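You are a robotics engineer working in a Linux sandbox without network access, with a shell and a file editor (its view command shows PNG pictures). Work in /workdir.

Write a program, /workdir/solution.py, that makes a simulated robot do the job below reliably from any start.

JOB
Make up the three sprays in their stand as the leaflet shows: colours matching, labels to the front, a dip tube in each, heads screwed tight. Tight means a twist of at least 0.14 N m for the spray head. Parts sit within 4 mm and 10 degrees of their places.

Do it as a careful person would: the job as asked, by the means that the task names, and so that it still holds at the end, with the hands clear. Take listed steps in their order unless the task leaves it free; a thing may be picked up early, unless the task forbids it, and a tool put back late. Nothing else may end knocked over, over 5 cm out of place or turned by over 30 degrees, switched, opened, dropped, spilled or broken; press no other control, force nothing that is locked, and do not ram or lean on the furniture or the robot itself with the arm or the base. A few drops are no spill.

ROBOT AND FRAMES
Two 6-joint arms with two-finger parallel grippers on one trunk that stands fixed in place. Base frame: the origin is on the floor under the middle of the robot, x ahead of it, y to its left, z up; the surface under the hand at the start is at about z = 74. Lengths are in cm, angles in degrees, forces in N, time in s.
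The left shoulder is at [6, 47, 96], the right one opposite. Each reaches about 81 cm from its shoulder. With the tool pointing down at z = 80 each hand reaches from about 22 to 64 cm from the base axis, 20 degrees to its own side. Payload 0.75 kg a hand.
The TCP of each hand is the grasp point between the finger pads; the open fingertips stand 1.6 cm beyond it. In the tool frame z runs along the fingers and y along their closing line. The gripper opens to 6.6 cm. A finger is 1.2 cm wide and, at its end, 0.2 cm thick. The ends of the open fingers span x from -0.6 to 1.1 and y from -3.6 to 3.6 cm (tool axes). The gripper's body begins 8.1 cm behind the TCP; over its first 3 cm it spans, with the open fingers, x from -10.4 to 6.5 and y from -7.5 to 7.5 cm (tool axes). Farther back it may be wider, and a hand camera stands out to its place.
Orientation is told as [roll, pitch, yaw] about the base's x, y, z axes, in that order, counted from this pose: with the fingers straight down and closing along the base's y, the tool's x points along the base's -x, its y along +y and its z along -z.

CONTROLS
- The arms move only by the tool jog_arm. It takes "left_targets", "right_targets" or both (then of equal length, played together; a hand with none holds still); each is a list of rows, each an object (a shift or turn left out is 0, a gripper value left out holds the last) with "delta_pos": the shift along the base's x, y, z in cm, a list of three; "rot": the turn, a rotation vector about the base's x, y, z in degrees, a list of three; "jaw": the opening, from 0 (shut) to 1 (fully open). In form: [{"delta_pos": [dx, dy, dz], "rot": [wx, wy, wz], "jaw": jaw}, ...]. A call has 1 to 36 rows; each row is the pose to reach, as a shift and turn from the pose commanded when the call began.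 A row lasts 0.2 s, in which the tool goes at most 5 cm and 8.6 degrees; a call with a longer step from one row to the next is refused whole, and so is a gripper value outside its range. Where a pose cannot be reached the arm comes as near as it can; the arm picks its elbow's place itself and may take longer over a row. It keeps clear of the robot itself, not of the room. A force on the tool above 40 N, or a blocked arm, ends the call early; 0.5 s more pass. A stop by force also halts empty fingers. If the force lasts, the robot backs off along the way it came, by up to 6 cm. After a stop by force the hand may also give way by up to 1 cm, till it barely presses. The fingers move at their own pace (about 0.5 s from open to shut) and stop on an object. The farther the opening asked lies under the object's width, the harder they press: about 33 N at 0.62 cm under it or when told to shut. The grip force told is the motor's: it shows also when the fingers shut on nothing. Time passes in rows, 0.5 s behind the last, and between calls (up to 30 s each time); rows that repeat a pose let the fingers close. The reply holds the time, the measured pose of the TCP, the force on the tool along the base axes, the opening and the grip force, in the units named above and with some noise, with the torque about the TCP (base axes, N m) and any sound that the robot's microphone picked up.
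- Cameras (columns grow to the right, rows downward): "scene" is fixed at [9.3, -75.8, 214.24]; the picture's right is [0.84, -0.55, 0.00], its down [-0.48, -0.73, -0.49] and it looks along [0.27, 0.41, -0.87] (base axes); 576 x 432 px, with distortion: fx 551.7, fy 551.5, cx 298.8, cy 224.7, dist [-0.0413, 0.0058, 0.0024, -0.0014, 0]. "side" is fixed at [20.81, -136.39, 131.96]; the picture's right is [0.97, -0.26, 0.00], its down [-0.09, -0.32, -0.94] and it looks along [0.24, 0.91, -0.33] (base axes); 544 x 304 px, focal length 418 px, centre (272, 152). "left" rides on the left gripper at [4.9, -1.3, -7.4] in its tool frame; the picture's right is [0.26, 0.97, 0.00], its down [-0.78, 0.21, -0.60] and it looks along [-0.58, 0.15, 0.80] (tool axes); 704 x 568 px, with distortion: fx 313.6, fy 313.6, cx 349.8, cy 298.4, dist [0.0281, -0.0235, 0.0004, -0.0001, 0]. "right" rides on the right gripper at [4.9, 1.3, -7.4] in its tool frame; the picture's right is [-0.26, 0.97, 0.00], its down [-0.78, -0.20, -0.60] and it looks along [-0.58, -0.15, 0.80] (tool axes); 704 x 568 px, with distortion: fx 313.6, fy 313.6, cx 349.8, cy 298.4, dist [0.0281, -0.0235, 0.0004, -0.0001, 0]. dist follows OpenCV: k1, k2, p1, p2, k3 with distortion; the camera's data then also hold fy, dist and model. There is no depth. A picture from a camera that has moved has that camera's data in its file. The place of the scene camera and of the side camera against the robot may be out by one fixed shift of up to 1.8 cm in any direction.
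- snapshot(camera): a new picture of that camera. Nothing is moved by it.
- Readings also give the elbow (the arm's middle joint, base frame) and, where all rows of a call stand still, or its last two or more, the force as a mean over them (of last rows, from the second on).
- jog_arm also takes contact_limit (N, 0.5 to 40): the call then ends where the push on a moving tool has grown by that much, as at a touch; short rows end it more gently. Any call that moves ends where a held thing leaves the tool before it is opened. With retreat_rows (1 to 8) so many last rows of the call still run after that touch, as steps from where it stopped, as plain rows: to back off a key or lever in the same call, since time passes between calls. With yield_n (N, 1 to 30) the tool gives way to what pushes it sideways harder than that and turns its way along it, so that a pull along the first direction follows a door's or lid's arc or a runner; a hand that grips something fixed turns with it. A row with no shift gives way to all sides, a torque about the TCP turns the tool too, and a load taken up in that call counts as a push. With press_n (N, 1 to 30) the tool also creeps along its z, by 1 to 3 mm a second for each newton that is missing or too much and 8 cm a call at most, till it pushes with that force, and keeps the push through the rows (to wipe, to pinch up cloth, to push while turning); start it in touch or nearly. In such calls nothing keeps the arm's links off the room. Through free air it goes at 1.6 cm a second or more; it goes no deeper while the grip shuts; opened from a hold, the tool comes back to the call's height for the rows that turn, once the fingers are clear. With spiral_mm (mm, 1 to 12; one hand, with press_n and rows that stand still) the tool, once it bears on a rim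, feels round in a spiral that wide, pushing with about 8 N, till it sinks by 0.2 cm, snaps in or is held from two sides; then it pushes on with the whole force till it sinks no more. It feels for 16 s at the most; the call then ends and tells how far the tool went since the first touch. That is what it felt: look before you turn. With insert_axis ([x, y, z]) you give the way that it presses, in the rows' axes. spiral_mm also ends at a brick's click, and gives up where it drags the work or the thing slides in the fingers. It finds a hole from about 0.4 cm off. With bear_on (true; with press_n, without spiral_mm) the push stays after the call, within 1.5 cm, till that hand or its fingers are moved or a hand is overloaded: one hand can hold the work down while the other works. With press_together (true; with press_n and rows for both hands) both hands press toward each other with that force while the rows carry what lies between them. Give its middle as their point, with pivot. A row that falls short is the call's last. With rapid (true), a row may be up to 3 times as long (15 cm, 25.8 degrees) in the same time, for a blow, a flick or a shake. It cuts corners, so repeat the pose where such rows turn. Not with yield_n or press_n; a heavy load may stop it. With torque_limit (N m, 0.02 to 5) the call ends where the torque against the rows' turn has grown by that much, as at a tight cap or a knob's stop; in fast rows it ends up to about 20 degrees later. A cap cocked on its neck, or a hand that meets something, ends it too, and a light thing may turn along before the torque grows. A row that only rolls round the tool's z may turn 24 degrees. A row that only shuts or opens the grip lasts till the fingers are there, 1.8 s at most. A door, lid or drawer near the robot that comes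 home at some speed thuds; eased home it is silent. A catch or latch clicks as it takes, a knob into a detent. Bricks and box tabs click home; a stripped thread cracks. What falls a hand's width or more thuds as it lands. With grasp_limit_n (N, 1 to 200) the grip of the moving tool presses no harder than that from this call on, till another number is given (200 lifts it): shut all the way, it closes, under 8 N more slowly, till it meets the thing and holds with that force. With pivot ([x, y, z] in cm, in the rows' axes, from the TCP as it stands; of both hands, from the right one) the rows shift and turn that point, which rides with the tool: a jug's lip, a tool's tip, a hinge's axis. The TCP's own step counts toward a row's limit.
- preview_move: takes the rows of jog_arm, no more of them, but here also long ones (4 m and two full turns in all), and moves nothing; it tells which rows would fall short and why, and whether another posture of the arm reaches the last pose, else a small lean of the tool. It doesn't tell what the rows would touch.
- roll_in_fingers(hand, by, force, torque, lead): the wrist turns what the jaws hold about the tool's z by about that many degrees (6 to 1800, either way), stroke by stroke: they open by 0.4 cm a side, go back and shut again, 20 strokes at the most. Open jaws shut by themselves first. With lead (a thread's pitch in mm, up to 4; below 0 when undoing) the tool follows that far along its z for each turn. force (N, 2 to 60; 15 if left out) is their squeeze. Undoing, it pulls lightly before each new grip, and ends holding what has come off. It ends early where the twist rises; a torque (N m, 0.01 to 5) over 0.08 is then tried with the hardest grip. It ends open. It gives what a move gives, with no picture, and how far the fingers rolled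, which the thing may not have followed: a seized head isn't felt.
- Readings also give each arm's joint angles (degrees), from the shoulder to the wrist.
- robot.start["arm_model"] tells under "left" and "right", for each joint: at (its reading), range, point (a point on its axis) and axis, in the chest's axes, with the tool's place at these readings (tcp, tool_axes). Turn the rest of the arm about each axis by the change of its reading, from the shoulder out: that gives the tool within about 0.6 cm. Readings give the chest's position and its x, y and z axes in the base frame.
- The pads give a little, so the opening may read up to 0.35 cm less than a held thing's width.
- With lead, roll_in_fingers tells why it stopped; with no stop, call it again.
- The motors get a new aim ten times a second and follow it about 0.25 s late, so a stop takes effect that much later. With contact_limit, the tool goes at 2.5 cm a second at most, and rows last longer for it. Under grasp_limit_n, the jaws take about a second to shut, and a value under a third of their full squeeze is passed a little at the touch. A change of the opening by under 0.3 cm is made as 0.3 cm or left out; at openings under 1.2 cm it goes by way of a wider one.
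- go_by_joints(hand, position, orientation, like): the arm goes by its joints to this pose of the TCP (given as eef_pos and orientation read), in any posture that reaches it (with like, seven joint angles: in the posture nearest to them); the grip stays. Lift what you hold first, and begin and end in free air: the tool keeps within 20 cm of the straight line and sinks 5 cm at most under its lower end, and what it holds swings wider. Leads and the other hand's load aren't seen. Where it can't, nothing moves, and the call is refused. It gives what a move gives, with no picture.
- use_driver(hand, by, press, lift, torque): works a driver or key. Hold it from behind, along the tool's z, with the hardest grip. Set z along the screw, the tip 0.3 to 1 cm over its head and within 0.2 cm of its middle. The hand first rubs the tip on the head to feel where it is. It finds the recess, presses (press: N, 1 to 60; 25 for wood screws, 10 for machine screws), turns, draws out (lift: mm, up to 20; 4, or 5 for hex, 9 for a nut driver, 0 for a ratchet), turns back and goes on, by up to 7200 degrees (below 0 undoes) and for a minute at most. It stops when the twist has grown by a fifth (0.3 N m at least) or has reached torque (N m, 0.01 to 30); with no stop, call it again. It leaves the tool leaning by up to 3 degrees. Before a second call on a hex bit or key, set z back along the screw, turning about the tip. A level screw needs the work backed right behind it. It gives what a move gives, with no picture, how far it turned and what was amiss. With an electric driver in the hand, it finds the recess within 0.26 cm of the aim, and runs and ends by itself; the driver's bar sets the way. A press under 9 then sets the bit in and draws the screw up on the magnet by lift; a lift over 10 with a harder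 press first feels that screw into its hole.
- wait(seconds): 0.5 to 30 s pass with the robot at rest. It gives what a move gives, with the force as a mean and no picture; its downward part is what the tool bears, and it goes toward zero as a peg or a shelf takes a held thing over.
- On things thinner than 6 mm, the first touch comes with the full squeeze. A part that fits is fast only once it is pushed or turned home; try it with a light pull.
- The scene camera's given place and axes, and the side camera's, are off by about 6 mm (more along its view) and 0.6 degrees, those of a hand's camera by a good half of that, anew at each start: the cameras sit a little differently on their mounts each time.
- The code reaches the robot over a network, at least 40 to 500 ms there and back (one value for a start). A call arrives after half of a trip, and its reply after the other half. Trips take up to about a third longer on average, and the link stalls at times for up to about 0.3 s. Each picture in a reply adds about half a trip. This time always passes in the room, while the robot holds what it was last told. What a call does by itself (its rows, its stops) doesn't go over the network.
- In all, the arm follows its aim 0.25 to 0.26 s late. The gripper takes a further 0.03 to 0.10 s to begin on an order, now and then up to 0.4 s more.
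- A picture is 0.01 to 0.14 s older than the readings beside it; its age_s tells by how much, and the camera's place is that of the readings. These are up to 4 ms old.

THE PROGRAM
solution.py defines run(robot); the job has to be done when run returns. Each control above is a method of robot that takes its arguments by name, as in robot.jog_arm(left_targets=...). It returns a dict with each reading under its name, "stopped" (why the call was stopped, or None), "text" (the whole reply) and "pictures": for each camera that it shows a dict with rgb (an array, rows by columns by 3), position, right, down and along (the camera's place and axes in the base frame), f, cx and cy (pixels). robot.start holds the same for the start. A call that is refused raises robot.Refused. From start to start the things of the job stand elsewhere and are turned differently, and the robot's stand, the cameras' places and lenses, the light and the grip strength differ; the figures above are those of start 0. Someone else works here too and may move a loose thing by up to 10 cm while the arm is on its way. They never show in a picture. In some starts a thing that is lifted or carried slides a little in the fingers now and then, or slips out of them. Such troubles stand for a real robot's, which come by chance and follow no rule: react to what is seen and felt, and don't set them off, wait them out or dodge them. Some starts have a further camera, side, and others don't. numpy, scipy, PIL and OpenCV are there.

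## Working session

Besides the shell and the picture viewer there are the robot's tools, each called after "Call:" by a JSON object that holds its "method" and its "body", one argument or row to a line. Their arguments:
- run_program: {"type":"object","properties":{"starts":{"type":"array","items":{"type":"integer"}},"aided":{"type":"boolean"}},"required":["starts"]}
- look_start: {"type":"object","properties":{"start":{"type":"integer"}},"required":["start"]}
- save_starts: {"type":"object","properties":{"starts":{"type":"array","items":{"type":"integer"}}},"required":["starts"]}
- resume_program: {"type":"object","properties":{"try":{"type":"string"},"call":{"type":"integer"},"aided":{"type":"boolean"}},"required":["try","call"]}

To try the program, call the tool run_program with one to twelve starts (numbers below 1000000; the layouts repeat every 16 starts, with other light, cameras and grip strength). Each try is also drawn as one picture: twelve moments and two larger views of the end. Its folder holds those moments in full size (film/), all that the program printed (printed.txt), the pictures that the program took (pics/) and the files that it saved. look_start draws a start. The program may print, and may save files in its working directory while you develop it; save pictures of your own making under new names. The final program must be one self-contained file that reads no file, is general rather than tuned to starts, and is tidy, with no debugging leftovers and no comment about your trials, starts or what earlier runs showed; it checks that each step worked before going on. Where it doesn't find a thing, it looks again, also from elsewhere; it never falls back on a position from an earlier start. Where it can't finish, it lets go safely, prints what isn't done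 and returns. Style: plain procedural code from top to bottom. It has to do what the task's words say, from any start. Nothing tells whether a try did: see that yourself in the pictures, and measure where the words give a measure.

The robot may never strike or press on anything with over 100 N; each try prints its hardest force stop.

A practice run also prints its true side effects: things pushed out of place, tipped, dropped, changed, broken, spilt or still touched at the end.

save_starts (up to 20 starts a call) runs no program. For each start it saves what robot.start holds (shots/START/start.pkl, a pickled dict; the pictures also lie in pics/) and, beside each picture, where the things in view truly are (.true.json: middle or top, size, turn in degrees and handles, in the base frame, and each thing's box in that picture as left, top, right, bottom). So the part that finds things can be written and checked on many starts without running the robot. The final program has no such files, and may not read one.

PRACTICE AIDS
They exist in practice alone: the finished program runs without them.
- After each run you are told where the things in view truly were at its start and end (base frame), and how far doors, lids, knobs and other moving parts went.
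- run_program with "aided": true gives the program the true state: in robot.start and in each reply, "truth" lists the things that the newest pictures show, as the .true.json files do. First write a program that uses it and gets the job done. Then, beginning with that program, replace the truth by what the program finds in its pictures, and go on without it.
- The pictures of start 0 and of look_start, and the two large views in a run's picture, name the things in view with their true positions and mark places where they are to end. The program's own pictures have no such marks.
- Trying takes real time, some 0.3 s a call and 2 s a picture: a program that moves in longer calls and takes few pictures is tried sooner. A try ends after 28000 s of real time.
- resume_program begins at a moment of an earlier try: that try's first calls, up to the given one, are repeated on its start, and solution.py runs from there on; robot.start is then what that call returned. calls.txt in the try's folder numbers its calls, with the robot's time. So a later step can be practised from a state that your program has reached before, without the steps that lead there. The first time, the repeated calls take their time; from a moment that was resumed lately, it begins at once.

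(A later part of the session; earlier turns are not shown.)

```bash
cd /workdir && cat src/p2_shapes.py src/p3_world.py
```

```text
# ---------------------------------------------------------------- shapes
# A shape is a list of convex parts, each with the paint that its outline is recognised by.

KINDS = ("stand", "bottle", "head", "tube")
COLOURS = ("blue", "green", "pink")
PITCH, SOCKET_PITCH = 11.2, 7.35
POCKET_FLOOR, POCKET_TOP = 1.2, 4.2
BOTTLE_HEIGHT, TUBE_FLANGE = 14.2, 13.25
TUBE_SEAT = shift(z=BOTTLE_HEIGHT - TUBE_FLANGE)
HEAD_LOOSE, HEAD_TIGHT, THREAD = 13.4, 12.6, 720.0


def part(points, paint, labelled=False, faint=False, spacing=4.0):
    """A convex part. Its outline is sampled every so many pixels; that of a faint part is often not seen."""
    points = np.asarray(points, float)
    low, high = points.min(0), points.max(0)
    return {"points": points, "paint": paint, "labelled": labelled, "faint": faint or paint == "white", "spacing": spacing,
            "middle": (low + high) / 2, "half": (high - low) / 2, "planes": np.unique(ConvexHull(points).equations.round(5), axis=0)}


def box(xs, ys, zs):
    return np.array(list(itertools.product(xs, ys, zs)), float)


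def lathe(*sections, count=32):
    """Points round the z axis; a section is (z, radius) or (z, x radius, y radius, squareness)."""
    angles = np.arange(count) * 2 * np.pi / count
    circle = np.c_[np.cos(angles), np.sin(angles)]
    rings = []
    for z, *size in sections:
        rx, ry, power = size if len(size) == 3 else (size[0], size[0], 2)
        rings.append(np.c_[np.sign(circle) * abs(circle) ** (2 / power) * (rx, ry), np.full(count, z)])
    return np.vstack(rings)


def slab(profile, half_width, radius):
    """An outline in the x-z plane, drawn out along y, with rounded edges."""
    corners = np.array(profile, float)
    sides = np.roll(corners, -1, 0) - corners
    normals = np.c_[sides[:, 1], -sides[:, 0]] / norm(sides, axis=1)[:, None]
    mitres = normals + np.roll(normals, 1, 0)
    core = corners - radius * mitres / (mitres * normals).sum(1)[:, None]
    ball = np.delete(box(*[(-1, 0, 1)] * 3), 13, 0)
    ball *= radius / norm(ball, axis=1)[:, None]
    return np.vstack([ball + (x, y, z) for x, z in core for y in (radius - half_width, half_width - radius)])


def stand_shape():
    """x runs from the blue pocket to the pink one; the front, with the colour patches, faces -y."""
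    parts = [part(box(np.linspace(-15.8, 15.8, 17), (-4, 4), (0.2, 1.05)), "grey")]
    for x, colour in zip((-PITCH, 0, PITCH), COLOURS):
        walls = np.vstack([box((-3.7, 3.7), (-2.55, 2.55), [POCKET_FLOOR]), box((-3.44, 3.44), (-2.34, 2.34), [4.15])])
        parts.append(part(walls + (x, 0, 0), "grey"))
        parts.append(part(box((x - 2.59, x + 2.59), (-2.58, -2.49), (1.87, 3.44)), colour))
    return parts


def bottle_shape(colour):
    """The origin is under the middle of the foot; the front label faces -y."""
    body = lathe((0, 2.68, 1.63, 3), (0.17, 2.94, 1.89, 3), (8.26, 2.94, 1.89, 3), (9.28, 2.67, 1.9, 2.8),
                 (11.12, 2.01, 1.79, 2.3), (12.25, 1.37))
    return [part(body, colour, labelled=True), part(lathe((12.15, 1.29), (BOTTLE_HEIGHT, 1.29)), colour, faint=True)]


def tube_shape():
    """From the top down: plug, flange, cone, the stem in two lengths, and the tip, which is the origin."""
    return [part(lathe((13.41, 0.59), (14.4, 0.59), count=20), "white"), part(lathe((TUBE_FLANGE, 1.19), (13.41, 1.19)), "white"),
            part(lathe((12.1, 0.3), (12.8, 0.88), (TUBE_FLANGE, 0.88), count=12), None),
            part(lathe((5.4, 0.26), (12.1, 0.26), count=12), "white"), part(lathe((0, 0.26), (5.4, 0.26), count=12), "white"),
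            part(lathe((0, 0.26), (0.05, 0.26), count=12), "white", spacing=0.6)]


def head_shape(colour):
    """The origin is under the middle of the collar; the nozzle points along -x."""
    profile = [(3.7, 3.47), (2.56, 6.13), (1.75, 6.63), (-3.95, 7.0), (-3.93, 4.93), (-1.19, 3.97)]
    return [part(lathe((0, 1.72), (2.8, 1.72), (3.3, 1.26)), colour), part(lathe((3.2, 1.16), (4.4, 1.16), count=24), colour),
            part(slab(profile, 1.15, 0.36), colour),
            part(slab([(-3.9, 5.22), (-3.9, 6.72), (-5.17, 6.72), (-5.17, 5.22)], 0.74, 0.2), "white"),
            part(box((-3.9, -2.4), (-0.65, 0.65), (0.5, 4.8)), None)]


FINGER = [part([(0.83, 0, 1.5), (-0.16, 0, 1.5), (0.83, 0.16, 1.5), (-0.16, 0.16, 1.5),
                (-2.02, 0.49, -4), (1.8, 1.91, -3), (-2.02, 1.99, -4), (1.8, 0.49, -3)], "black"),
          part(lathe((0.8, 2.05), (3.8, 2.05), count=12)[:, [0, 2, 1]] + (0.9, 0, -5.55), None),
          part(np.vstack([box([0.9], (0.8, 3.8), [-5.5]), box([-3.4], (0.7, 4.5), [-7]), box([-2], (0.5, 2), [-4])]), None)]
PALM = part(np.vstack([box((-10.4, 6.5), (-7.5, 7.5), (-8.1, -11)), box((-5, 5), (-5, 5), [-24])]), None)
DECK = part(box(np.linspace(-15, 18, 8), np.linspace(-62, 62, 32), (78, 83.5)), None)


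def finger_shape(gap):
    return [{**piece, "points": (piece["points"] + (0, gap / 2, 0)) * (1, side, 1),
             "planes": (piece["planes"] - np.outer(piece["planes"][:, 1], (0, 0, 0, gap / 2))) * (1, side, 1, 1)}
            for side in (-1, 1) for piece in FINGER]


def shape_of(kind, colour=None):
    if kind == "stand":
        return stand_shape()
    if kind == "tube":
        return tube_shape()
    return bottle_shape(colour) if kind == "bottle" else head_shape(colour)


def hand_balls(gap):
    """Balls (x, y, z, radius) that cover a gripper, in its tool frame."""
    fingers = [(x, side * (gap / 2 + y), z, radius) for side in (-1, 1) for x, y, z, radius in
               ((0.33, 0.1, 1.1, 0.5), (0.3, 0.3, 0.2, 0.7), (0.2, 0.6, -1.2, 1.1), (0, 1.1, -3, 1.8), (0, 1.9, -5.5, 2.6))]
    body = [(x, y, -9.6, 2.3) for x in (-9, -6, -3, 0, 2.5, 5) for y in (-6, -3, 0, 3, 6) if x > -7 or abs(y) < 4]
    return np.array(fingers + body + [(4.9, 0, -7.4, 2.3), (-7, 0, -12.5, 3), (0, 0, -13, 5), (0, 0, -17, 4), (0, 0, -20, 4)])


def shape_balls(parts):
    """Small balls that fill the parts' bounding boxes."""
    balls = []
    for piece in parts:
        radius = min(0.8, piece["half"].min())
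        spans = [np.linspace(-h, h, 1 + math.ceil(h - 0.2)) if h > 0.2 else [0] for h in piece["half"] - radius]
        balls += [(*(piece["middle"] + point), radius) for point in box(*spans)]
    return np.array(balls)


def shape_skin(parts, paint, count=150):
    """Points spread over the parts of one paint, and normals as long as the area that each stands for."""
    hulls = [ConvexHull(piece["points"]) for piece in parts if piece["paint"] == paint]
    corners = np.vstack([hull.points[hull.simplices] for hull in hulls])
    normals = np.vstack([hull.equations[:, :3] for hull in hulls])
    areas = np.cumsum(norm(np.cross(corners[:, 1] - corners[:, 0], corners[:, 2] - corners[:, 0]), axis=1) / 2)
    chosen = np.searchsorted(areas, (np.arange(count) + 0.5) / count * areas[-1])
    shares = np.random.default_rng(0).dirichlet((1, 1, 1), count)
    return (corners[chosen] * shares[:, :, None]).sum(1), normals[chosen] * areas[-1] / count


# ---------------------------------------------------------------- world model
# Every node (arm, hand, camera, thing) has a pose in its parent and six error terms in one
# covariance matrix, so that a picture corrects the things and the arms together.

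nodes = {}
state = {}
JOINT_DOUBT = (0.8, 0.6, 0.6, 3.0, 1.8, 3.2)
HAND_DOUBT = np.array([0.3, 0.3, 0.3, 0.1, 0.1, 0.12])


class Trouble(Exception):
    """A step did not work; the job looks again and goes on."""


def add_node(name, parent, pose, doubt, **more):
    if name not in nodes:
        nodes[name] = {"slot": slice(len(state["cov"]), len(state["cov"]) + 6)}
        state["cov"] = np.pad(state["cov"], (0, 6))
    nodes[name].update(more)
    reset_node(name, parent, pose, doubt)


def reset_node(name, parent, pose, doubt):
    slot = nodes[name]["slot"]
    nodes[name].update(parent=parent, pose=pose)
    state["cov"][slot] = state["cov"][:, slot] = 0
    add_doubt(name, doubt)


def add_doubt(name, doubt):
    slot = nodes[name]["slot"]
    state["cov"][slot, slot] += np.diag(np.square(doubt))


def world(name):
    return EYE if name is None else world(nodes[name]["parent"]) @ nodes[name]["pose"]


def lineage(name):
    return [] if name is None else [name] + lineage(nodes[name]["parent"])


def sensitivity(name, frame):
    """How the error terms move a node, as a nudge in the axes of frame."""
    out = np.zeros((6, len(state["cov"])))
    for link in lineage(name):
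        node = nodes[link]
        if "offset" in node:
            frames = arm_frames(node["hand"], joints(node["hand"]) + node["offset"])
            axes = [adjoint(inv(frame) @ joint)[:, axis] for joint, axis in zip(frames, (2, 1, 1, 0, 1, 0))]
            out[:, node["slot"]] = np.array(axes).T * MIRROR[node["hand"]]
        else:
            out[:, node["slot"]] = adjoint(inv(frame) @ world(link))
    return out


def relative_sensitivity(name, base):
    frame = world(name)
    return sensitivity(name, frame) - sensitivity(base, frame)


def correct(sense, prior, step, posterior):
    """Spread a measured step, whose covariance went from prior to posterior, over all nodes."""
    gain = state["cov"] @ sense.T @ inv(prior)
    change = gain @ step
    cov = state["cov"] - gain @ (prior - posterior) @ gain.T
    state["cov"] = (cov + cov.T) / 2
    for node in nodes.values():
        if "offset" in node:
            node["offset"] = node["offset"] + change[node["slot"]]
            node["pose"] = forward(node["hand"], joints(node["hand"]) + node["offset"])
        else:
            node["pose"] = node["pose"] @ nudge(change[node["slot"]])


def constrain(name, base, pose, doubt):
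    """Tell the model that a node lies at pose in base, give or take doubt."""
    sense = relative_sensitivity(name, base)
    prior = sense @ state["cov"] @ sense.T + 1e-8 * np.eye(6)
    gain = prior @ inv(prior + np.diag(np.square(doubt)))
    correct(sense, prior, gain @ difference(inv(world(base)) @ world(name), pose), prior - gain @ prior)


def reparent(name, parent):
    """Hand a node over to another parent, keeping its place and what is known of it."""
    mix = np.eye(len(state["cov"]))
    mix[nodes[name]["slot"]] = relative_sensitivity(name, parent)
    state["cov"] = mix @ state["cov"] @ mix.T
    nodes[name].update(pose=inv(world(parent)) @ world(name), parent=parent)


def remember():
    return {name: dict(node) for name, node in nodes.items()}, state["cov"].copy(), state["reading"]


def recall(memory):
    for name, node in memory[0].items():
        nodes[name].update(node)
    state.update(cov=memory[1].copy(), reading=memory[2])


def things(kind=None):
    """The things whose places are known."""
    return [name for name, node in nodes.items() if "kind" in node and kind in (None, node["kind"])
            and all(nodes[link].get("found", True) for link in lineage(name))]


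def lost():
    return [name for name, node in nodes.items() if "kind" in node and name not in things()]


def family(name):
    return [other for other in things() if name in lineage(other)]


def held(hand):
    return next((name for name in things() if nodes[name]["parent"] == hand), None)


def joints(hand):
    return np.array(state["reading"][hand + "_joint angles"])[[0, 1, 3, 4, 5, 6]]


def finger_gap(hand):
    return state["reading"][hand + "_finger_gap"]


def take_reading(reply):
    """Follow the arms' readings; what was known of a hand's small errors fades as it moves."""
    state["reading"] = reply
    for hand in HANDS:
        arm, node = nodes[hand + " arm"], nodes[hand]
        pose = forward(hand, joints(hand) + arm["offset"])
        moved = difference(arm["pose"], pose)
        keep = math.exp(-norm(moved[:3]) / 150 - norm(moved[3:]) / 40)
        arm["pose"], node["pose"] = pose, nudge(keep * difference(EYE, node["pose"]))
        state["cov"][node["slot"]] *= keep
        state["cov"][:, node["slot"]] *= keep
        add_doubt(hand, HAND_DOUBT * math.sqrt(1 - keep ** 2))


def variety(shape):
    """Random costs that grow with the recent setbacks, so that what failed is tried another way."""
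    return state["chance"].uniform(0, min(state["setbacks"], 3), shape)


def camera_pose(picture):
    pose = shift(*picture["position"])
    left, _, right = np.linalg.svd(np.array([picture["right"], picture["down"], picture["along"]]).T)
    pose[:3, :3] = left @ right
    return pose


def begin(robot):
    nodes.clear()
    state.update(robot=robot, reading=robot.start, cov=np.zeros((0, 0)), slack={hand: np.zeros(6) for hand in HANDS},
                 chance=np.random.default_rng(0), heights=np.zeros(CHART_SIZE), setbacks=0)
    for hand in HANDS:
        pose = forward(hand, joints(hand))
        add_node(hand + " arm", None, pose, JOINT_DOUBT, hand=hand, offset=np.zeros(6))
        add_node(hand, hand + " arm", EYE, HAND_DOUBT)
        add_node(hand + " camera", hand, inv(pose) @ camera_pose(robot.start["pictures"][hand]), (0.3,) * 6)
```

```bash
cd /workdir && cat src/p5_motion.py src/p1_geom.py
```

```text
# ---------------------------------------------------------------- motion

PLAY = np.array([0.2, 1.2, 0.35, 0.2, 0.2, 0.22])
JOINT_SWEEP = np.array([0.9, 0.9, 0.7, 0.3, 0.35, 0.15])
OPEN, FINGERTIP = 6.6, 1.6
CHART_SIZE = (70, 150)
CELLS = box(15 + np.arange(CHART_SIZE[0]), np.arange(CHART_SIZE[1]) - 90, [TABLE])


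def sag(q):
    """How far the joints hang behind their aim under the arm's weight."""
    reach = UPPER_ARM * math.sin(math.radians(q[1] + CRANK)) + FOREARM * math.sin(math.radians(q[1] + q[2]))
    return np.array([0, 0.037 * reach - 0.35, 0, 0, 0.15, 0])


def posture(hand, pose):
    """The joint readings at which the tool truly is at a pose, or at each of an array of poses."""
    return inverse(hand, pose @ inv(nodes[hand]["pose"])) - nodes[hand + " arm"]["offset"]


def leeway(postures):
    """How far a posture stays from the joints' limits; below zero where it can't be reached."""
    return np.nan_to_num(np.minimum(postures - JOINT_LOW, JOINT_HIGH - postures).min(-1), nan=-99)


def load_balls(name, in_tool):
    balls = nodes[name]["balls"]
    return np.c_[apply(in_tool, balls[:, :3]), balls[:, 3]]


def carried(hand):
    return [load_balls(name, inv(world(hand)) @ world(name)) for name in things() if hand in lineage(name)]


def arm_balls(hand, postures, balls):
    """Centres and radii of the balls given in the tool frame, then of those that cover the arm."""
    frames = arm_frames(hand, np.atleast_2d(postures) + nodes[hand + " arm"]["offset"])
    tool = frames[6] @ nodes[hand]["pose"]
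    centres = balls[:, :3] @ tool[:, :3, :3].transpose(0, 2, 1) + tool[:, None, :3, 3]
    shoulder, elbow, wrist = (frames[i][:, None, :3, 3] for i in (1, 2, 4))
    share = np.linspace(0, 0.85, 6)[:, None]
    links = [elbow + share * (wrist - elbow), elbow + share[1:] * (shoulder - elbow)]
    return np.concatenate([centres] + links, 1), np.r_[balls[:, 3], np.full(11, 4.5)]


def cells_at(points):
    return tuple(np.clip(np.rint(points[..., k] - CELLS[0, k]), 0, CHART_SIZE[k] - 1).astype(int) for k in (0, 1))


def ground(points):
    return TABLE + state["heights"][cells_at(points)]


def box_distance(piece, points):
    out = abs(points - piece["middle"]) - piece["half"]
    return norm(np.maximum(out, 0), axis=-1) + np.minimum(out.max(-1), 0)


def room(centres, radii, ignore=()):
    """For each set of balls, the least distance to the robot's deck, to the table and to the things on it."""
    least = box_distance(DECK, centres) - 1
    if TABLE not in ignore:
        least = np.minimum(least, centres[..., 2] - ground(centres))
    for name in things():
        if name not in ignore and not set(lineage(name)) & {*HANDS}:
            local = apply(inv(world(name)), centres)
            least = np.min([least] + [box_distance(piece, local) for piece in nodes[name]["parts"]], 0)
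    return (least - radii).min(-1)


def clearance(hand, postures, balls, ignore=(), alone=False):
    centres, radii = arm_balls(hand, postures, balls)
    least = room(centres, radii, ignore)
    if not alone:
        other = OTHER[hand]
        far, far_radii = arm_balls(other, joints(other), np.vstack([hand_balls(OPEN)] + carried(other)))
        apart = (cdist(centres.reshape(-1, 3), far[0]) - far_radii).min(1).reshape(len(centres), -1) - radii
        least = np.minimum(least, apart.min(1) - 2)
    return least


def sweep(first, second):
    return norm((second - first) * JOINT_SWEEP)


def route(hand, goal, margin=2.0):
    """Postures that lead to goal with room to spare, or None. Near the ends, the room that these have is enough."""
    balls = np.vstack([hand_balls(finger_gap(hand))] + carried(hand))
    ends = np.array([joints(hand), goal])
    at_ends, grace = clearance(hand, ends, balls), 0

    def is_clear(postures):
        from_ends = cdist(postures * JOINT_SWEEP, ends * JOINT_SWEEP)
        needed = np.minimum((at_ends - 0.25 + 0.15 * np.maximum(from_ends - grace, 0)).min(1), margin)
        return clearance(hand, postures, balls) >= needed

    def is_open(first, second):
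        between = np.linspace(first, second, 2 + int(sweep(first, second) / 1.5))
        return is_clear(between[::6]).all() and is_clear(between).all()

    if is_open(*ends):
        return [goal]
    stops = []
    for pose in forward(hand, ends + nodes[hand + " arm"]["offset"]):
        inward = (SHOULDER[hand] - pose[:3, 3]) * (1, 1, 0) / norm((SHOULDER[hand] - pose[:3, 3])[:2])
        stops += [posture(hand, shift(*(back * inward + (0, 0, up))) @ pose) for up in (0, 3, 6, 10, 15, 20) for back in (0, 4, 10)]
    stops = [q for q in stops if leeway(q) > 0]
    for count, spread, grace in ((25, 8, 0), (50, 15, 8), (80, 30, 16)):
        guesses = np.linspace(*ends, count) + state["chance"].normal(size=(count, 6)) * spread * (0.7, 1, 1, 1, 1.2, 1.5)
        stops += list(np.clip(guesses, JOINT_LOW + 2, JOINT_HIGH - 2))
        stops = [q for q, clear in zip(stops, is_clear(np.array(stops))) if clear]
        points = np.array([*ends, *stops])
        cost = cdist(points * JOINT_SWEEP, points * JOINT_SWEEP)
        queue, done, checks = [(0.0, 0.0, (0,))], set(), 0
        while queue and checks < 2500:
            _, spent, path = heapq.heappop(queue)
            if path[-1] in done:
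                continue
            checks += 1
            if len(path) > 1 and not is_open(points[path[-2]], points[path[-1]]):
                continue
            if path[-1] == 1:
                return list(points[list(path[1:])])
            done.add(path[-1])
            for k in set(range(len(points))) - done:
                total = spent + cost[path[-1], k] + 3
                heapq.heappush(queue, (total + 1.5 * cost[k, 1], total, path + (k,)))
    return None


def jog(hand, postures, pace=4.0, gap=None, touch=False, first_rows=(), **options):
    """Drive the arm through postures at pace cm a row, leading each joint by its play.

    Returns why the robot stopped early, or None."""
    path = [joints(hand)]
    for q in postures:
        path += list(np.linspace(path[-1], q, 2 + int(sweep(path[-1], q) / 0.3))[1:])
    slack, aims = state["slack"][hand], []
    for before, q in zip(path[:1] + path, path):
        slack = np.clip(slack - 10 * (q - before), -PLAY, PLAY) if aims else slack
        aims.append(q - sag(q) - slack)
    poses, kept = forward(hand, np.array(aims)), [0]
    for k in range(2, len(aims)):
        step = difference(poses[kept[-1]], poses[k])
        if norm(forward(hand, path[k])[:3, 3] - forward(hand, path[kept[-1]])[:3, 3]) > pace \
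                or norm(step[3:]) > 4.8 or norm(step[:3]) > 8.2 or sweep(path[kept[-1]], path[k]) > 2 * pace:
            kept.append(k - 1)
    kept.append(len(aims) - 1)
    for first in range(0, len(kept) - 1, 35):
        chunk = kept[first:first + 36]
        rows = [{"delta_pos": (poses[k] - poses[chunk[0]])[:3, 3].tolist(),
                 "rot": rotation_vector(poses[k][:3, :3] @ poses[chunk[0]][:3, :3].T).tolist()} for k in chunk[1:]]
        if gap is not None:
            rows[0]["jaw"] = gap / OPEN
        reply = state["robot"].jog_arm(**{hand + "_targets": [*first_rows, *rows]}, **options)
        take_reading(reply)
        if reply["stopped"] or "out of reach" in reply["text"]:
            state["slack"] = {side: -sag(joints(side)) for side in HANDS}
            return reply["stopped"] or "out of reach"
    moved = abs(joints(hand) - path[0]) > 0.25
    left_over = joints(hand) - sag(joints(hand)) - aims[-1]
    state["slack"][hand] = left_over if touch else np.where(moved, slack, np.clip(left_over, -PLAY, PLAY))
    return None


def straight(first, second):
    """Poses along the straight way between two poses of the tool."""
    step = difference(first, second)
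    count = 1 + int(max(norm(step[3:]), norm(step[:3]) / 5))
    return np.array([first @ nudge(step * k / count) for k in range(1, count + 1)])


def follow(hand, poses, pace=2.0, **options):
    postures = posture(hand, poses)
    if leeway(postures).min() < -6 or any(sweep(*pair) > 12 for pair in zip([joints(hand), *postures], postures)):
        raise Trouble("the way is out of the %s arm's reach" % hand)
    return jog(hand, postures, pace, **options)


def slide(hand, pose, pace=2.0, **options):
    return follow(hand, straight(world(hand), pose), pace, **options)


def is_at(hand, pose, within):
    """Whether the tool is near a pose; the height of a held thing matters less than its place."""
    error = (pose - world(hand))[:3, 3] * (1, 1, 0.4 if held(hand) else 1)
    return norm(error) < within and norm(difference(world(hand), pose)[:3]) < 0.6 + 3 * within


def settle(hand, pose, within=0.15):
    """Go straight to pose, though not into the table, and take out what the soft joints leave over."""
    balls = hand_balls(finger_gap(hand))
    pose = shift(z=(TABLE - 0.1 + balls[:, 3] - apply(pose, balls[:, :3])[:, 2]).max(initial=0)) @ pose
    if not held(hand) and room(apply(pose, balls[:, :3]), balls[:, 3]) < -1:
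        raise Trouble("there is no room for the %s hand" % hand)
    for _ in range(3):
        if slide(hand, pose):
            raise Trouble("the %s hand met something" % hand)
        if is_at(hand, pose, within):
            break


def travel(hand, pose, gap=None):
    """Go to a pose by a clear way."""
    goal = posture(hand, pose)
    postures = route(hand, goal) if leeway(goal) > -6 else None
    if postures is None:
        raise Trouble("no clear way for the %s hand" % hand)
    if jog(hand, postures, 2.5 if held(hand) else 4.0, gap):
        raise Trouble("the %s hand was stopped on its way" % hand)


def park(hand):
    parked = shift(28, SHOULDER[hand][1], 106) @ DOWN
    if norm(difference(world(hand), parked)[3:]) > 3:
        travel(hand, parked)


def relax(hand):
    """Take the aim back to where the hand is, so that it no longer pushes."""
    jog(hand, [joints(hand)])


def set_fingers(hand, gap, force=200):
    row = {"jaw": gap / OPEN}
    take_reading(state["robot"].jog_arm(**{hand + "_targets": [row] * 3}, grasp_limit_n=force))


"""Make up three sprays in their stand: bottles first, then dip tubes, then spray heads.

Lengths are in cm and angles in degrees. A pose is a 4 x 4 matrix.
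"""
import heapq
import itertools
import math

import cv2
import numpy as np
from numpy.linalg import inv, norm
from scipy import ndimage
from scipy.linalg import block_diag, eigvalsh
from scipy.spatial import ConvexHull
from scipy.spatial.distance import cdist

# ---------------------------------------------------------------- geometry

TABLE, TABLE_MIDDLE = 74.0, (41.0, -10.0)
HANDS = ("left", "right")
OTHER = {"left": "right", "right": "left"}
SHOULDER = {"left": np.array([6.0, 47.0, 96.0]), "right": np.array([6.0, -47.0, 96.0])}
MIRROR = {"left": np.array([-1.0, 1, 1, -1, 1, -1]), "right": np.ones(6)}
UPPER_ARM, FOREARM, WRIST = math.hypot(30, 6), 30.0, 20.0
CRANK = math.degrees(math.atan2(6, 30))
JOINT_LOW = np.array([-150.0, -70, CRANK + 18, -165, 18, -170])
JOINT_HIGH = np.array([150.0, 68, 160, 165, 123, 170])
DOWN = np.diag([-1.0, 1, -1, 1])
FLANGE = np.array([[0.0, 0, 1, WRIST], [0, 1, 0, 0], [-1, 0, 0, 0], [0, 0, 0, 1]])
EYE = np.eye(4)


def shift(x=0.0, y=0.0, z=0.0):
    pose = np.eye(4)
    pose[:3, 3] = x, y, z
    return pose


def turn(axis, angle):
    """A turn about axis 0, 1 or 2; for an array of angles, an array of poses."""
    angle = np.radians(angle)
    pose = np.zeros(np.shape(angle) + (4, 4))
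    i, j = (axis + 1) % 3, (axis + 2) % 3
    pose[..., axis, axis] = pose[..., 3, 3] = 1
    pose[..., i, i] = pose[..., j, j] = np.cos(angle)
    pose[..., j, i] = np.sin(angle)
    pose[..., i, j] = -pose[..., j, i]
    return pose


def nudge(step):
    """The pose for a rotation vector followed by a shift (six numbers)."""
    pose = shift(*step[3:])
    pose[:3, :3] = cv2.Rodrigues(np.radians(np.asarray(step[:3], float)))[0]
    return pose


def rotation_vector(rotation):
    sines = np.array([rotation[2, 1] - rotation[1, 2], rotation[0, 2] - rotation[2, 0], rotation[1, 0] - rotation[0, 1]])
    if np.trace(rotation) > 2.99:
        return np.degrees(sines / 2)
    return np.degrees(cv2.Rodrigues(np.ascontiguousarray(rotation))[0][:, 0])


def difference(first, second):
    """The nudge that takes the first pose to the second, in the first one's axes."""
    pose = inv(first) @ second
    return np.r_[rotation_vector(pose[:3, :3]), pose[:3, 3]]


def adjoint(pose):
    """Takes a small nudge in the axes of pose to the axes that pose is given in."""
    rotation, out = pose[:3, :3], np.zeros((6, 6))
    out[:3, :3] = out[3:, 3:] = rotation
    out[3:, :3] = np.cross(pose[:3, 3], rotation.T).T * np.pi / 180
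    return out


def apply(pose, points):
    return np.asarray(points, float) @ pose[:3, :3].T + pose[:3, 3]


def wrap(angle):
    return (angle + 180) % 360 - 180


def flat(points):
    """Places on the table as complex numbers."""
    return points[..., 0] + 1j * points[..., 1]


def heading(vector):
    return np.degrees(np.arctan2(vector[..., 1], vector[..., 0]))


def lean(vector):
    """The angle between a unit vector and straight up."""
    return np.degrees(np.arccos(np.clip(vector[..., 2], -1, 1)))


def ramp(x, zero, one):
    return np.clip((x - zero) / (one - zero), 0, 1)


def arm_frames(hand, joints):
    """The frames of the six joints and of the tool, for one posture or an array of them."""
    q = np.moveaxis(np.asarray(joints) * MIRROR[hand], -1, 0)
    frames = [shift(*SHOULDER[hand]) @ turn(2, q[0])]
    for step in (turn(1, q[1]), shift(6, 0, 30) @ turn(1, q[2] - 90), shift(20) @ turn(0, q[3]),
                 shift(10) @ turn(1, q[4]), turn(0, q[5]), FLANGE):
        frames.append(frames[-1] @ step)
    return frames


def forward(hand, joints):
    return arm_frames(hand, joints)[-1]


def inverse(hand, pose):
    """The joint angles that put the tool at a pose or an array of poses; NaN where it is too far."""
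    wrist = pose[..., :3, 3] - WRIST * pose[..., :3, 2] - SHOULDER[hand]
    span = norm(wrist, axis=-1)
    span = np.where((span > 10) & (span < UPPER_ARM + FOREARM), span, np.nan)
    inner = np.arccos((UPPER_ARM ** 2 + span ** 2 - FOREARM ** 2) / (2 * UPPER_ARM * span))
    q1 = heading(wrist)
    q2 = np.degrees(np.arccos(wrist[..., 2] / span) - inner) - CRANK
    q3 = np.degrees(np.arccos((span ** 2 - UPPER_ARM ** 2 - FOREARM ** 2) / (2 * UPPER_ARM * FOREARM))) + CRANK
    rest = turn(1, 90 - q2 - q3) @ turn(2, -q1) @ pose @ inv(FLANGE)
    bends = (np.arctan2(rest[..., 1, 0], -rest[..., 2, 0]), np.arccos(np.clip(rest[..., 0, 0], -1, 1)),
             np.arctan2(rest[..., 0, 1], rest[..., 0, 2]))
    return np.stack([q1, q2, q3, *np.degrees(bends)], -1) * MIRROR[hand]
```

```bash
cd /workdir && cat src/p4_vision.py; cat dev/n.sh dev/ed.py dev/hb.py; ls runs | tail -30; df -h . | tail -1
```

```text
# ---------------------------------------------------------------- fitting shapes to pictures

TABLE_COLOUR = np.array([207.0, 200.0, 175.0])
EDGE_DOUBT = 1.8


def make_view(hand, picture):
    """A picture without distortion, its colours balanced on the table top."""
    lens = np.array([[picture["f"], 0, picture["cx"]], [0, picture.get("fy", picture["f"]), picture["cy"]], [0, 0, 1]])
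    rgb = picture["rgb"]
    maps = cv2.initUndistortRectifyMap(lens, np.array(picture.get("dist", [0.0] * 5)), None, lens, rgb.shape[1::-1], cv2.CV_32FC1)
    rgb = cv2.remap(rgb, *maps, cv2.INTER_CUBIC, borderMode=cv2.BORDER_REPLICATE)
    view = {"hand": hand, "camera": hand + " camera", "lens": lens, "reading": state["reading"], "image": rgb}
    pixels, seen = locate(view, box(np.arange(24, 60, 1.5), np.arange(-50, 42, 1.5), [TABLE]))
    colours = sample(cv2.blur(rgb, (3, 3)), pixels[seen]) + 1.0
    colours = colours[colours[:, 1] > 90]
    tints, node = np.log(colours / colours[:, 1:2] / TABLE_COLOUR * 200), nodes[view["camera"]]
    if "tints" not in node:
        node["tints"] = tints[colours[:, 1] >= np.median(colours[:, 1])]
    beige = norm(tints - np.median(node["tints"], 0), axis=1) < 0.05
    node["tints"] = np.vstack([node["tints"], tints[beige & (colours.max(1) < 245)]])[-5000:]
    level = np.percentile(colours[beige, 1], 65) if beige.sum() > 15 else 200
    image = rgb * np.float32(200 / level / np.exp(np.median(node["tints"], 0)))
    view["glare"] = rgb.min(-1) > 243
    view["image"] = cv2.GaussianBlur(np.where(rgb > 250, image.max(-1, keepdims=True), image), (0, 0), 0.7)
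    return view


def project(view, points):
    return points[:, :2] / points[:, 2:] * np.diag(view["lens"])[:2] + view["lens"][:2, 2]


def in_picture(view, pixels, border=5):
    return ((pixels > border) & (pixels < np.array(view["image"].shape[1::-1]) - 1 - border)).all(1)


def locate(view, points):
    """The pixels of points of the base frame, and which of them lie in the picture."""
    points = apply(inv(world(view["camera"])), points)
    pixels = project(view, np.c_[points[:, :2], np.maximum(points[:, 2], 1)])
    return pixels, (points[:, 2] > 1) & in_picture(view, pixels)


def sample(image, pixels):
    return np.stack([ndimage.map_coordinates(image[..., k], [pixels[..., 1], pixels[..., 0]], order=1, mode="nearest")
                     for k in range(3)], -1)


def likeness(paint, colours):
    """How much each colour looks like the paint, from 0 to 1."""
    red, green, blue = np.moveaxis(colours, -1, 0) / (colours.max(-1) + 12)
    cool = blue - red
    if paint == "green":
        return ramp(green - np.maximum(red, 1.03 * blue), 0.06, 0.2)
    if paint == "blue":
        return ramp(cool + 0.1 * ramp(colours[..., 2], 130, 170), 0.33, 0.5) * ramp(blue - green, 0.03, 0.12)
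    if paint == "pink":
        return ramp(red - green, 0.12, 0.25) * ramp(blue - green, -0.02, 0.05)
    if paint == "grey":
        return ramp(cool, -0.07, 0.02) * ramp(cool, 0.5, 0.35) * ramp(abs(2 * green - red - blue), 0.3, 0.18) * ramp(colours[..., 0], 190, 160)
    if paint == "table":
        return ramp(cool, -0.06, -0.1) * ramp(cool, -0.27, -0.22) * ramp(abs(green - red + 0.03), 0.08, 0.05) * ramp(colours[..., 1], 70, 100)
    if paint == "table or wood":
        return ramp(cool, -0.06, -0.1) * ramp(green - blue, 0, 0.05) * ramp(red - green, -0.05, 0) * ramp(colours[..., 0], 60, 90)
    if paint == "white":
        return ramp(cool, -0.13, -0.08) * ramp(cool, 0.13, 0.07) * ramp(abs(green - red), 0.12, 0.07) * ramp(colours[..., 1], 70, 110)
    return ramp(colours.max(-1), 105, 75) * ramp(np.ptp(colours, axis=-1), 30, 15)


def strength(paint, colours):
    """For rows of colours across an edge, a measure that falls where the paint ends."""
    if paint == "white":
        shades = colours.max(-1) + 12
        tints = 400 * np.ptp(colours, axis=-1) / ndimage.maximum_filter1d(shades, 9)
        whitest = np.where(tints < 40, shades, 12).max(1, keepdims=True)
        return -tints - 80 * ramp(shades, 122, 62) - 50 * ramp(shades / whitest, 0.88, 0.66)
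    return colours @ {"green": (-0.5, 1, -0.5), "blue": (-1, 0, 1), "pink": (0.5, -1, 0.5), "grey": (-1, 0, 0), "black": (0, -1, 0)}[paint]


def silhouette(view, piece, pose):
    """The corners of a part's outline in the picture: their numbers and their pixels."""
    points = apply(pose, piece["points"])
    ahead = np.flatnonzero(points[:, 2] > 0.8)
    if len(ahead) < 3:
        return None
    pixels = project(view, points[ahead])
    order = cv2.convexHull(pixels.astype(np.float32), returnPoints=False)[:, 0]
    return (ahead[order], pixels[order]) if len(order) > 2 else None


def depth_inside(polygon, pixels):
    sides = np.roll(polygon, -1, 0) - polygon
    normals = np.c_[sides[:, 1], -sides[:, 0]] / (norm(sides, axis=1)[:, None] + 1e-9)
    return -(pixels @ normals.T - (normals * polygon).sum(1)).max(1)


def entry_depth(piece, pose, rays):
    normals = piece["planes"][:, :3] @ pose[:3, :3].T
    slopes = rays @ normals.T
    return np.where(slopes < -1e-9, (normals @ pose[:3, 3] - piece["planes"][:, 3]) / np.minimum(slopes, -1e-9), -np.inf).max(1)


def screens(view, without=()):
    """Every part that may hide something in this view, with its pose in the camera and its silhouette."""
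    to_camera = inv(world(view["camera"]))
    shapes = [(nodes[name]["parts"], name) for name in things() if name not in without]
    shapes += [(finger_shape(finger_gap(hand)), hand) for hand in HANDS if hand not in without]
    placed = [(piece, to_camera @ world(name)) for parts, name in shapes for piece in parts]
    placed += [(PALM, to_camera @ world(OTHER[view["hand"]])), (DECK, to_camera)]
    return [(piece, pose, shape[1]) for piece, pose in placed if (shape := silhouette(view, piece, pose))]


def outline(view, parts, pose, others, margin=3.0):
    """Points along the visible outline of a shape: part, point, pixel and outward normal of each."""
    shapes = [silhouette(view, piece, pose) for piece in parts]
    rows = [np.zeros((0, 8))]
    for k, (piece, shape) in enumerate(zip(parts, shapes)):
        if shape and piece["paint"]:
            corners, pixels = piece["points"][shape[0]], shape[1]
            sides = np.roll(pixels, -1, 0) - pixels
            lengths = norm(sides, axis=1) + 1e-9
            ends = np.cumsum(lengths)
            along = np.arange(piece["spacing"] / 2, min(ends[-1], 20000), piece["spacing"])
            first = np.searchsorted(ends, along)
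            second = (first + 1) % len(pixels)
            share = (1 - (ends[first] - along) / lengths[first])[:, None]
            depths = apply(pose, corners)[:, 2:]
            deep_share = share * depths[first] / (share * depths[first] + (1 - share) * depths[second])
            rows.append(np.c_[np.full(len(along), k), corners[first] + deep_share * (corners[second] - corners[first]),
                              pixels[first] + share * sides[first], (sides[:, ::-1] * (1, -1) / lengths[:, None])[first]])
    rows = np.vstack(rows)
    rows = rows[in_picture(view, rows[:, 4:6])]
    owner, points, pixels, normals = rows[:, 0].astype(int), rows[:, 1:4], rows[:, 4:6], rows[:, 6:]
    paints = np.array([str(piece["paint"]) for piece in parts])[owner]
    in_camera = apply(pose, points)
    # A bottle's wall doesn't show its paint where the label is, nor where it is seen at a grazing angle.
    on_label = (abs(points - (0, 0, 6)) < (2.5, 9, 2.9)).all(1)
    grazed = (points[:, 2] < 8.2) & (abs(in_camera @ pose[:3, 2]) > 0.97 * norm(in_camera, axis=1))
    shown = ~(np.array([piece["labelled"] for piece in parts])[owner] & (on_label | grazed))
    covers = [(piece, pose, shape[1], k, 1.5, 0) for k, (piece, shape) in enumerate(zip(parts, shapes)) if shape]
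    for piece, place, polygon, k, step, slack in covers + [(*other, -1, 0, margin) for other in others]:
        near = shown & (owner != k) & ((pixels > polygon.min(0) - 20) & (pixels < polygon.max(0) + 20)).all(1)
        if near.any():
            near[near] = depth_inside(polygon, (pixels + step * normals)[near]) > -slack
            behind = entry_depth(piece, place, in_camera[near] / in_camera[near, 2:]) > in_camera[near, 2] - 0.05
            shown[near] = behind & (paints[near] != piece["paint"])
    in_camera = in_camera[shown]
    pull = np.c_[normals[shown], -(normals[shown] * in_camera[:, :2]).sum(1) / in_camera[:, 2]]
    pull = (pull * view["lens"][0, 0] / in_camera[:, 2:]) @ pose[:3, :3]
    return {"part": owner[shown], "paint": paints[shown], "pixel": pixels[shown], "normal": normals[shown],
            "slope": np.c_[np.cross(points[shown], pull) * np.pi / 180, pull]}


def find_edges(view, marks, reach):
    """For each outline point, how far along its normal the paint ends, and how clearly."""
    steps = np.arange(-reach - 4, reach + 5.0)
    colours = sample(view["image"], marks["pixel"][:, None] + steps[:, None] * marks["normal"][:, None])
    offsets, weights = np.zeros((2, len(colours)))
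    inner = np.arange(4, len(steps) - 4)
    for paint in set(marks["paint"]):
        chosen = marks["paint"] == paint
        like, level = likeness(paint, colours[chosen]), strength(paint, colours[chosen])
        if paint == "white":
            like = np.interp(level, (-85, -58, -28), (0, 0.4, 1.8))
        change = sum(like[:, inner - k] - like[:, inner + k] for k in (2, 3, 4)) / 3
        before, fall, after = (level[:, inner + k - 1] - level[:, inner + k + 1] for k in (-1, 0, 1))
        score = ramp(change, 0.2, 0.6) * ramp(fall, 3, 20) * (fall >= np.maximum(before, after))
        best = np.arange(len(score)), (score * (1 - 0.4 * (steps[inner] / reach) ** 2) * (1 + 0.002 * fall)).argmax(1)
        fine = 0.5 * (after - before)[best] / np.maximum((2 * fall - before - after)[best], 1e-6)
        offsets[chosen], weights[chosen] = steps[inner][best[1]] + np.clip(fine, -1, 1), score[best]
    return offsets, weights


def glossed(view, marks):
    """Which outline points have their colour a little way inside and none outside, as where a glossy rim mirrors the table."""
    colours = sample(view["image"], marks["pixel"][:, None] + np.array([[3], [-5], [-10], [-16]]) * marks["normal"][:, None])
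    level = sum((marks["paint"] == colour)[:, None] * strength(colour, colours) for colour in COLOURS)
    return (level[:, 0] < 20) & (level[:, 1:].max(1) > np.maximum(level[:, 0] + 25, 15))


def fit(view, parts, expected, prior, others, reach=36):
    """Fit a shape's outline to the picture; expected is its pose in the camera, prior the covariance of that.

    A seventh unknown takes up how far blur moves all edges outward, which would otherwise pass for nearness.
    Of the outline, "share" was found; "weakest" is that share for the direction of movement in which it is least.
    A fit is "patchy" if next to nothing of one part was found."""
    pose = expected
    slopes = outline(view, parts, pose, others)["slope"]
    if len(slopes) < 12:
        return None
    reach = min(reach, 5 + 2.5 * np.sqrt(np.percentile(((slopes @ prior) * slopes).sum(1), 92)))
    stiffness = block_diag(inv(prior), EDGE_DOUBT ** -2)
    for reach in [r for r in (36, 26, 18, 13, 9, 6) if r <= reach + 2] + [4, 3, 3]:
        marks = outline(view, parts, pose, others, 3 + reach / 3)
        offsets, weights = find_edges(view, marks, reach)
        slopes, step, scale = np.c_[marks["slope"], np.ones(len(offsets))], np.zeros(7), max(0.8, reach / 3)
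        pull = stiffness[:, :6] @ difference(expected, pose)
        for width, power in ((2, 1), (1, 1), (1, 2), (1, 2), (1, 2)):
            trust = weights / (1 + ((offsets - slopes @ step) / (scale * width)) ** 2) ** power / (2 * scale) ** 2
            information = slopes.T @ (slopes * trust[:, None]) + stiffness
            step = np.linalg.solve(information, slopes.T @ (trust * offsets) - pull)
        pose = pose @ nudge(step[:6])
    hits = (weights > 0.2) & (abs(offsets - slopes @ step) < 1.5)
    dazzled = view["glare"][tuple(np.int32(marks["pixel"] + 3 * marks["normal"])[:, ::-1].T)] & (marks["paint"] == "white")
    misses = ~hits * np.where(dazzled, 0.15, np.array([0.5 if piece["faint"] else 1 for piece in parts])[marks["part"]])
    found, whole = (slopes.T @ (slopes * counted[:, None]) / 4 + stiffness for counted in (hits, hits + misses))
    step, share = difference(expected, pose), hits.sum() / max((hits + misses * (1 - 0.7 * glossed(view, marks))).sum(), 1)
    return {"step": step, "cov": inv(information)[:6, :6], "surprise": math.sqrt(step @ stiffness[:6, :6] @ step), "good": hits.sum(),
            "missed": misses.sum(), "share": share, "weakest": eigvalsh(found, whole)[0],
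            "patchy": (np.bincount(marks["part"], 1 - 10.0 * hits) >= 12).any(),
            "count": len(hits), "marks": marks, "hits": hits}  # DEV


#!/bin/bash
grep -v '^    [a-z~^]\|^Traceback\|^<run_path\|^$\|^ *[~^]*$' /workdir/runs/$1/notes.txt | sed 's/  File "solution.py", line [0-9]*, in /   in /' | awk '/^   in /{printf "%s", $2"<"; p=1; next} p{print ""; p=0} {print}'
import glob
def rep(old,new,n=1):
    hits=[(f,open(f).read()) for f in sorted(glob.glob('/workdir/src/p*.py'))+['/workdir/dev/aid.py']]
    assert sum(s.count(old) for f,s in hits)==n,(sum(s.count(old) for f,s in hits),old)
    for f,s in hits:
        if old in s: open(f,'w').write(s.replace(old,new))
def fun(name,new):
    """replace a whole top-level function"""
    import re
    for f in sorted(glob.glob('/workdir/src/p*.py')):
        s=open(f).read(); m=re.search(r'^def %s\(.*?(?=\n\n\n|\n*\Z)'%name,s,re.S|re.M)
        if m: open(f,'w').write(s[:m.start()]+new.strip('\n')+s[m.end():]); return
    assert 0,name
"""python3 dev/hb.py run colour call0 call1: truth of head and bottle along the log"""
exec(open('/workdir/dev/off.py').read())
L=loadrun(sys.argv[1]); n=sys.argv[2]+' head'
for i,l in enumerate(L[:-1]):
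    if not int(sys.argv[3])<=l['call']<=int(sys.argv[4]): continue
    restore(l); c=middle(n); o=[]
    for k in('spray head','refill bottle','dip tube'):
        T=[t for t in l['truth'] if t['name']==k and norm(np.array(t['centre'])[:2]-c[:2])<6]
        o.append(' '.join('%s y%s t%s'%(t['centre'],t['yaw'],t['tilt']) for t in T))
    print(i,'c%d'%l['call'],l['cam'][0],l['tag'][:16],' | '.join(o),l['read']['right_ft_force'])
023_start118
023_start119
023_start120
023_start121
023_start122
023_start123
024_start124
024_start125
024_start126
024_start127
024_start128
024_start129
024_start130
024_start131
024_start132
024_start133
024_start134
024_start135
025_start136
025_start137
025_start138
025_start139
025_start140
025_start141
025_start142
025_start143
025_start144
025_start145
025_start146
025_start148
/dev/vda        252G   12G   70G  15% /
```

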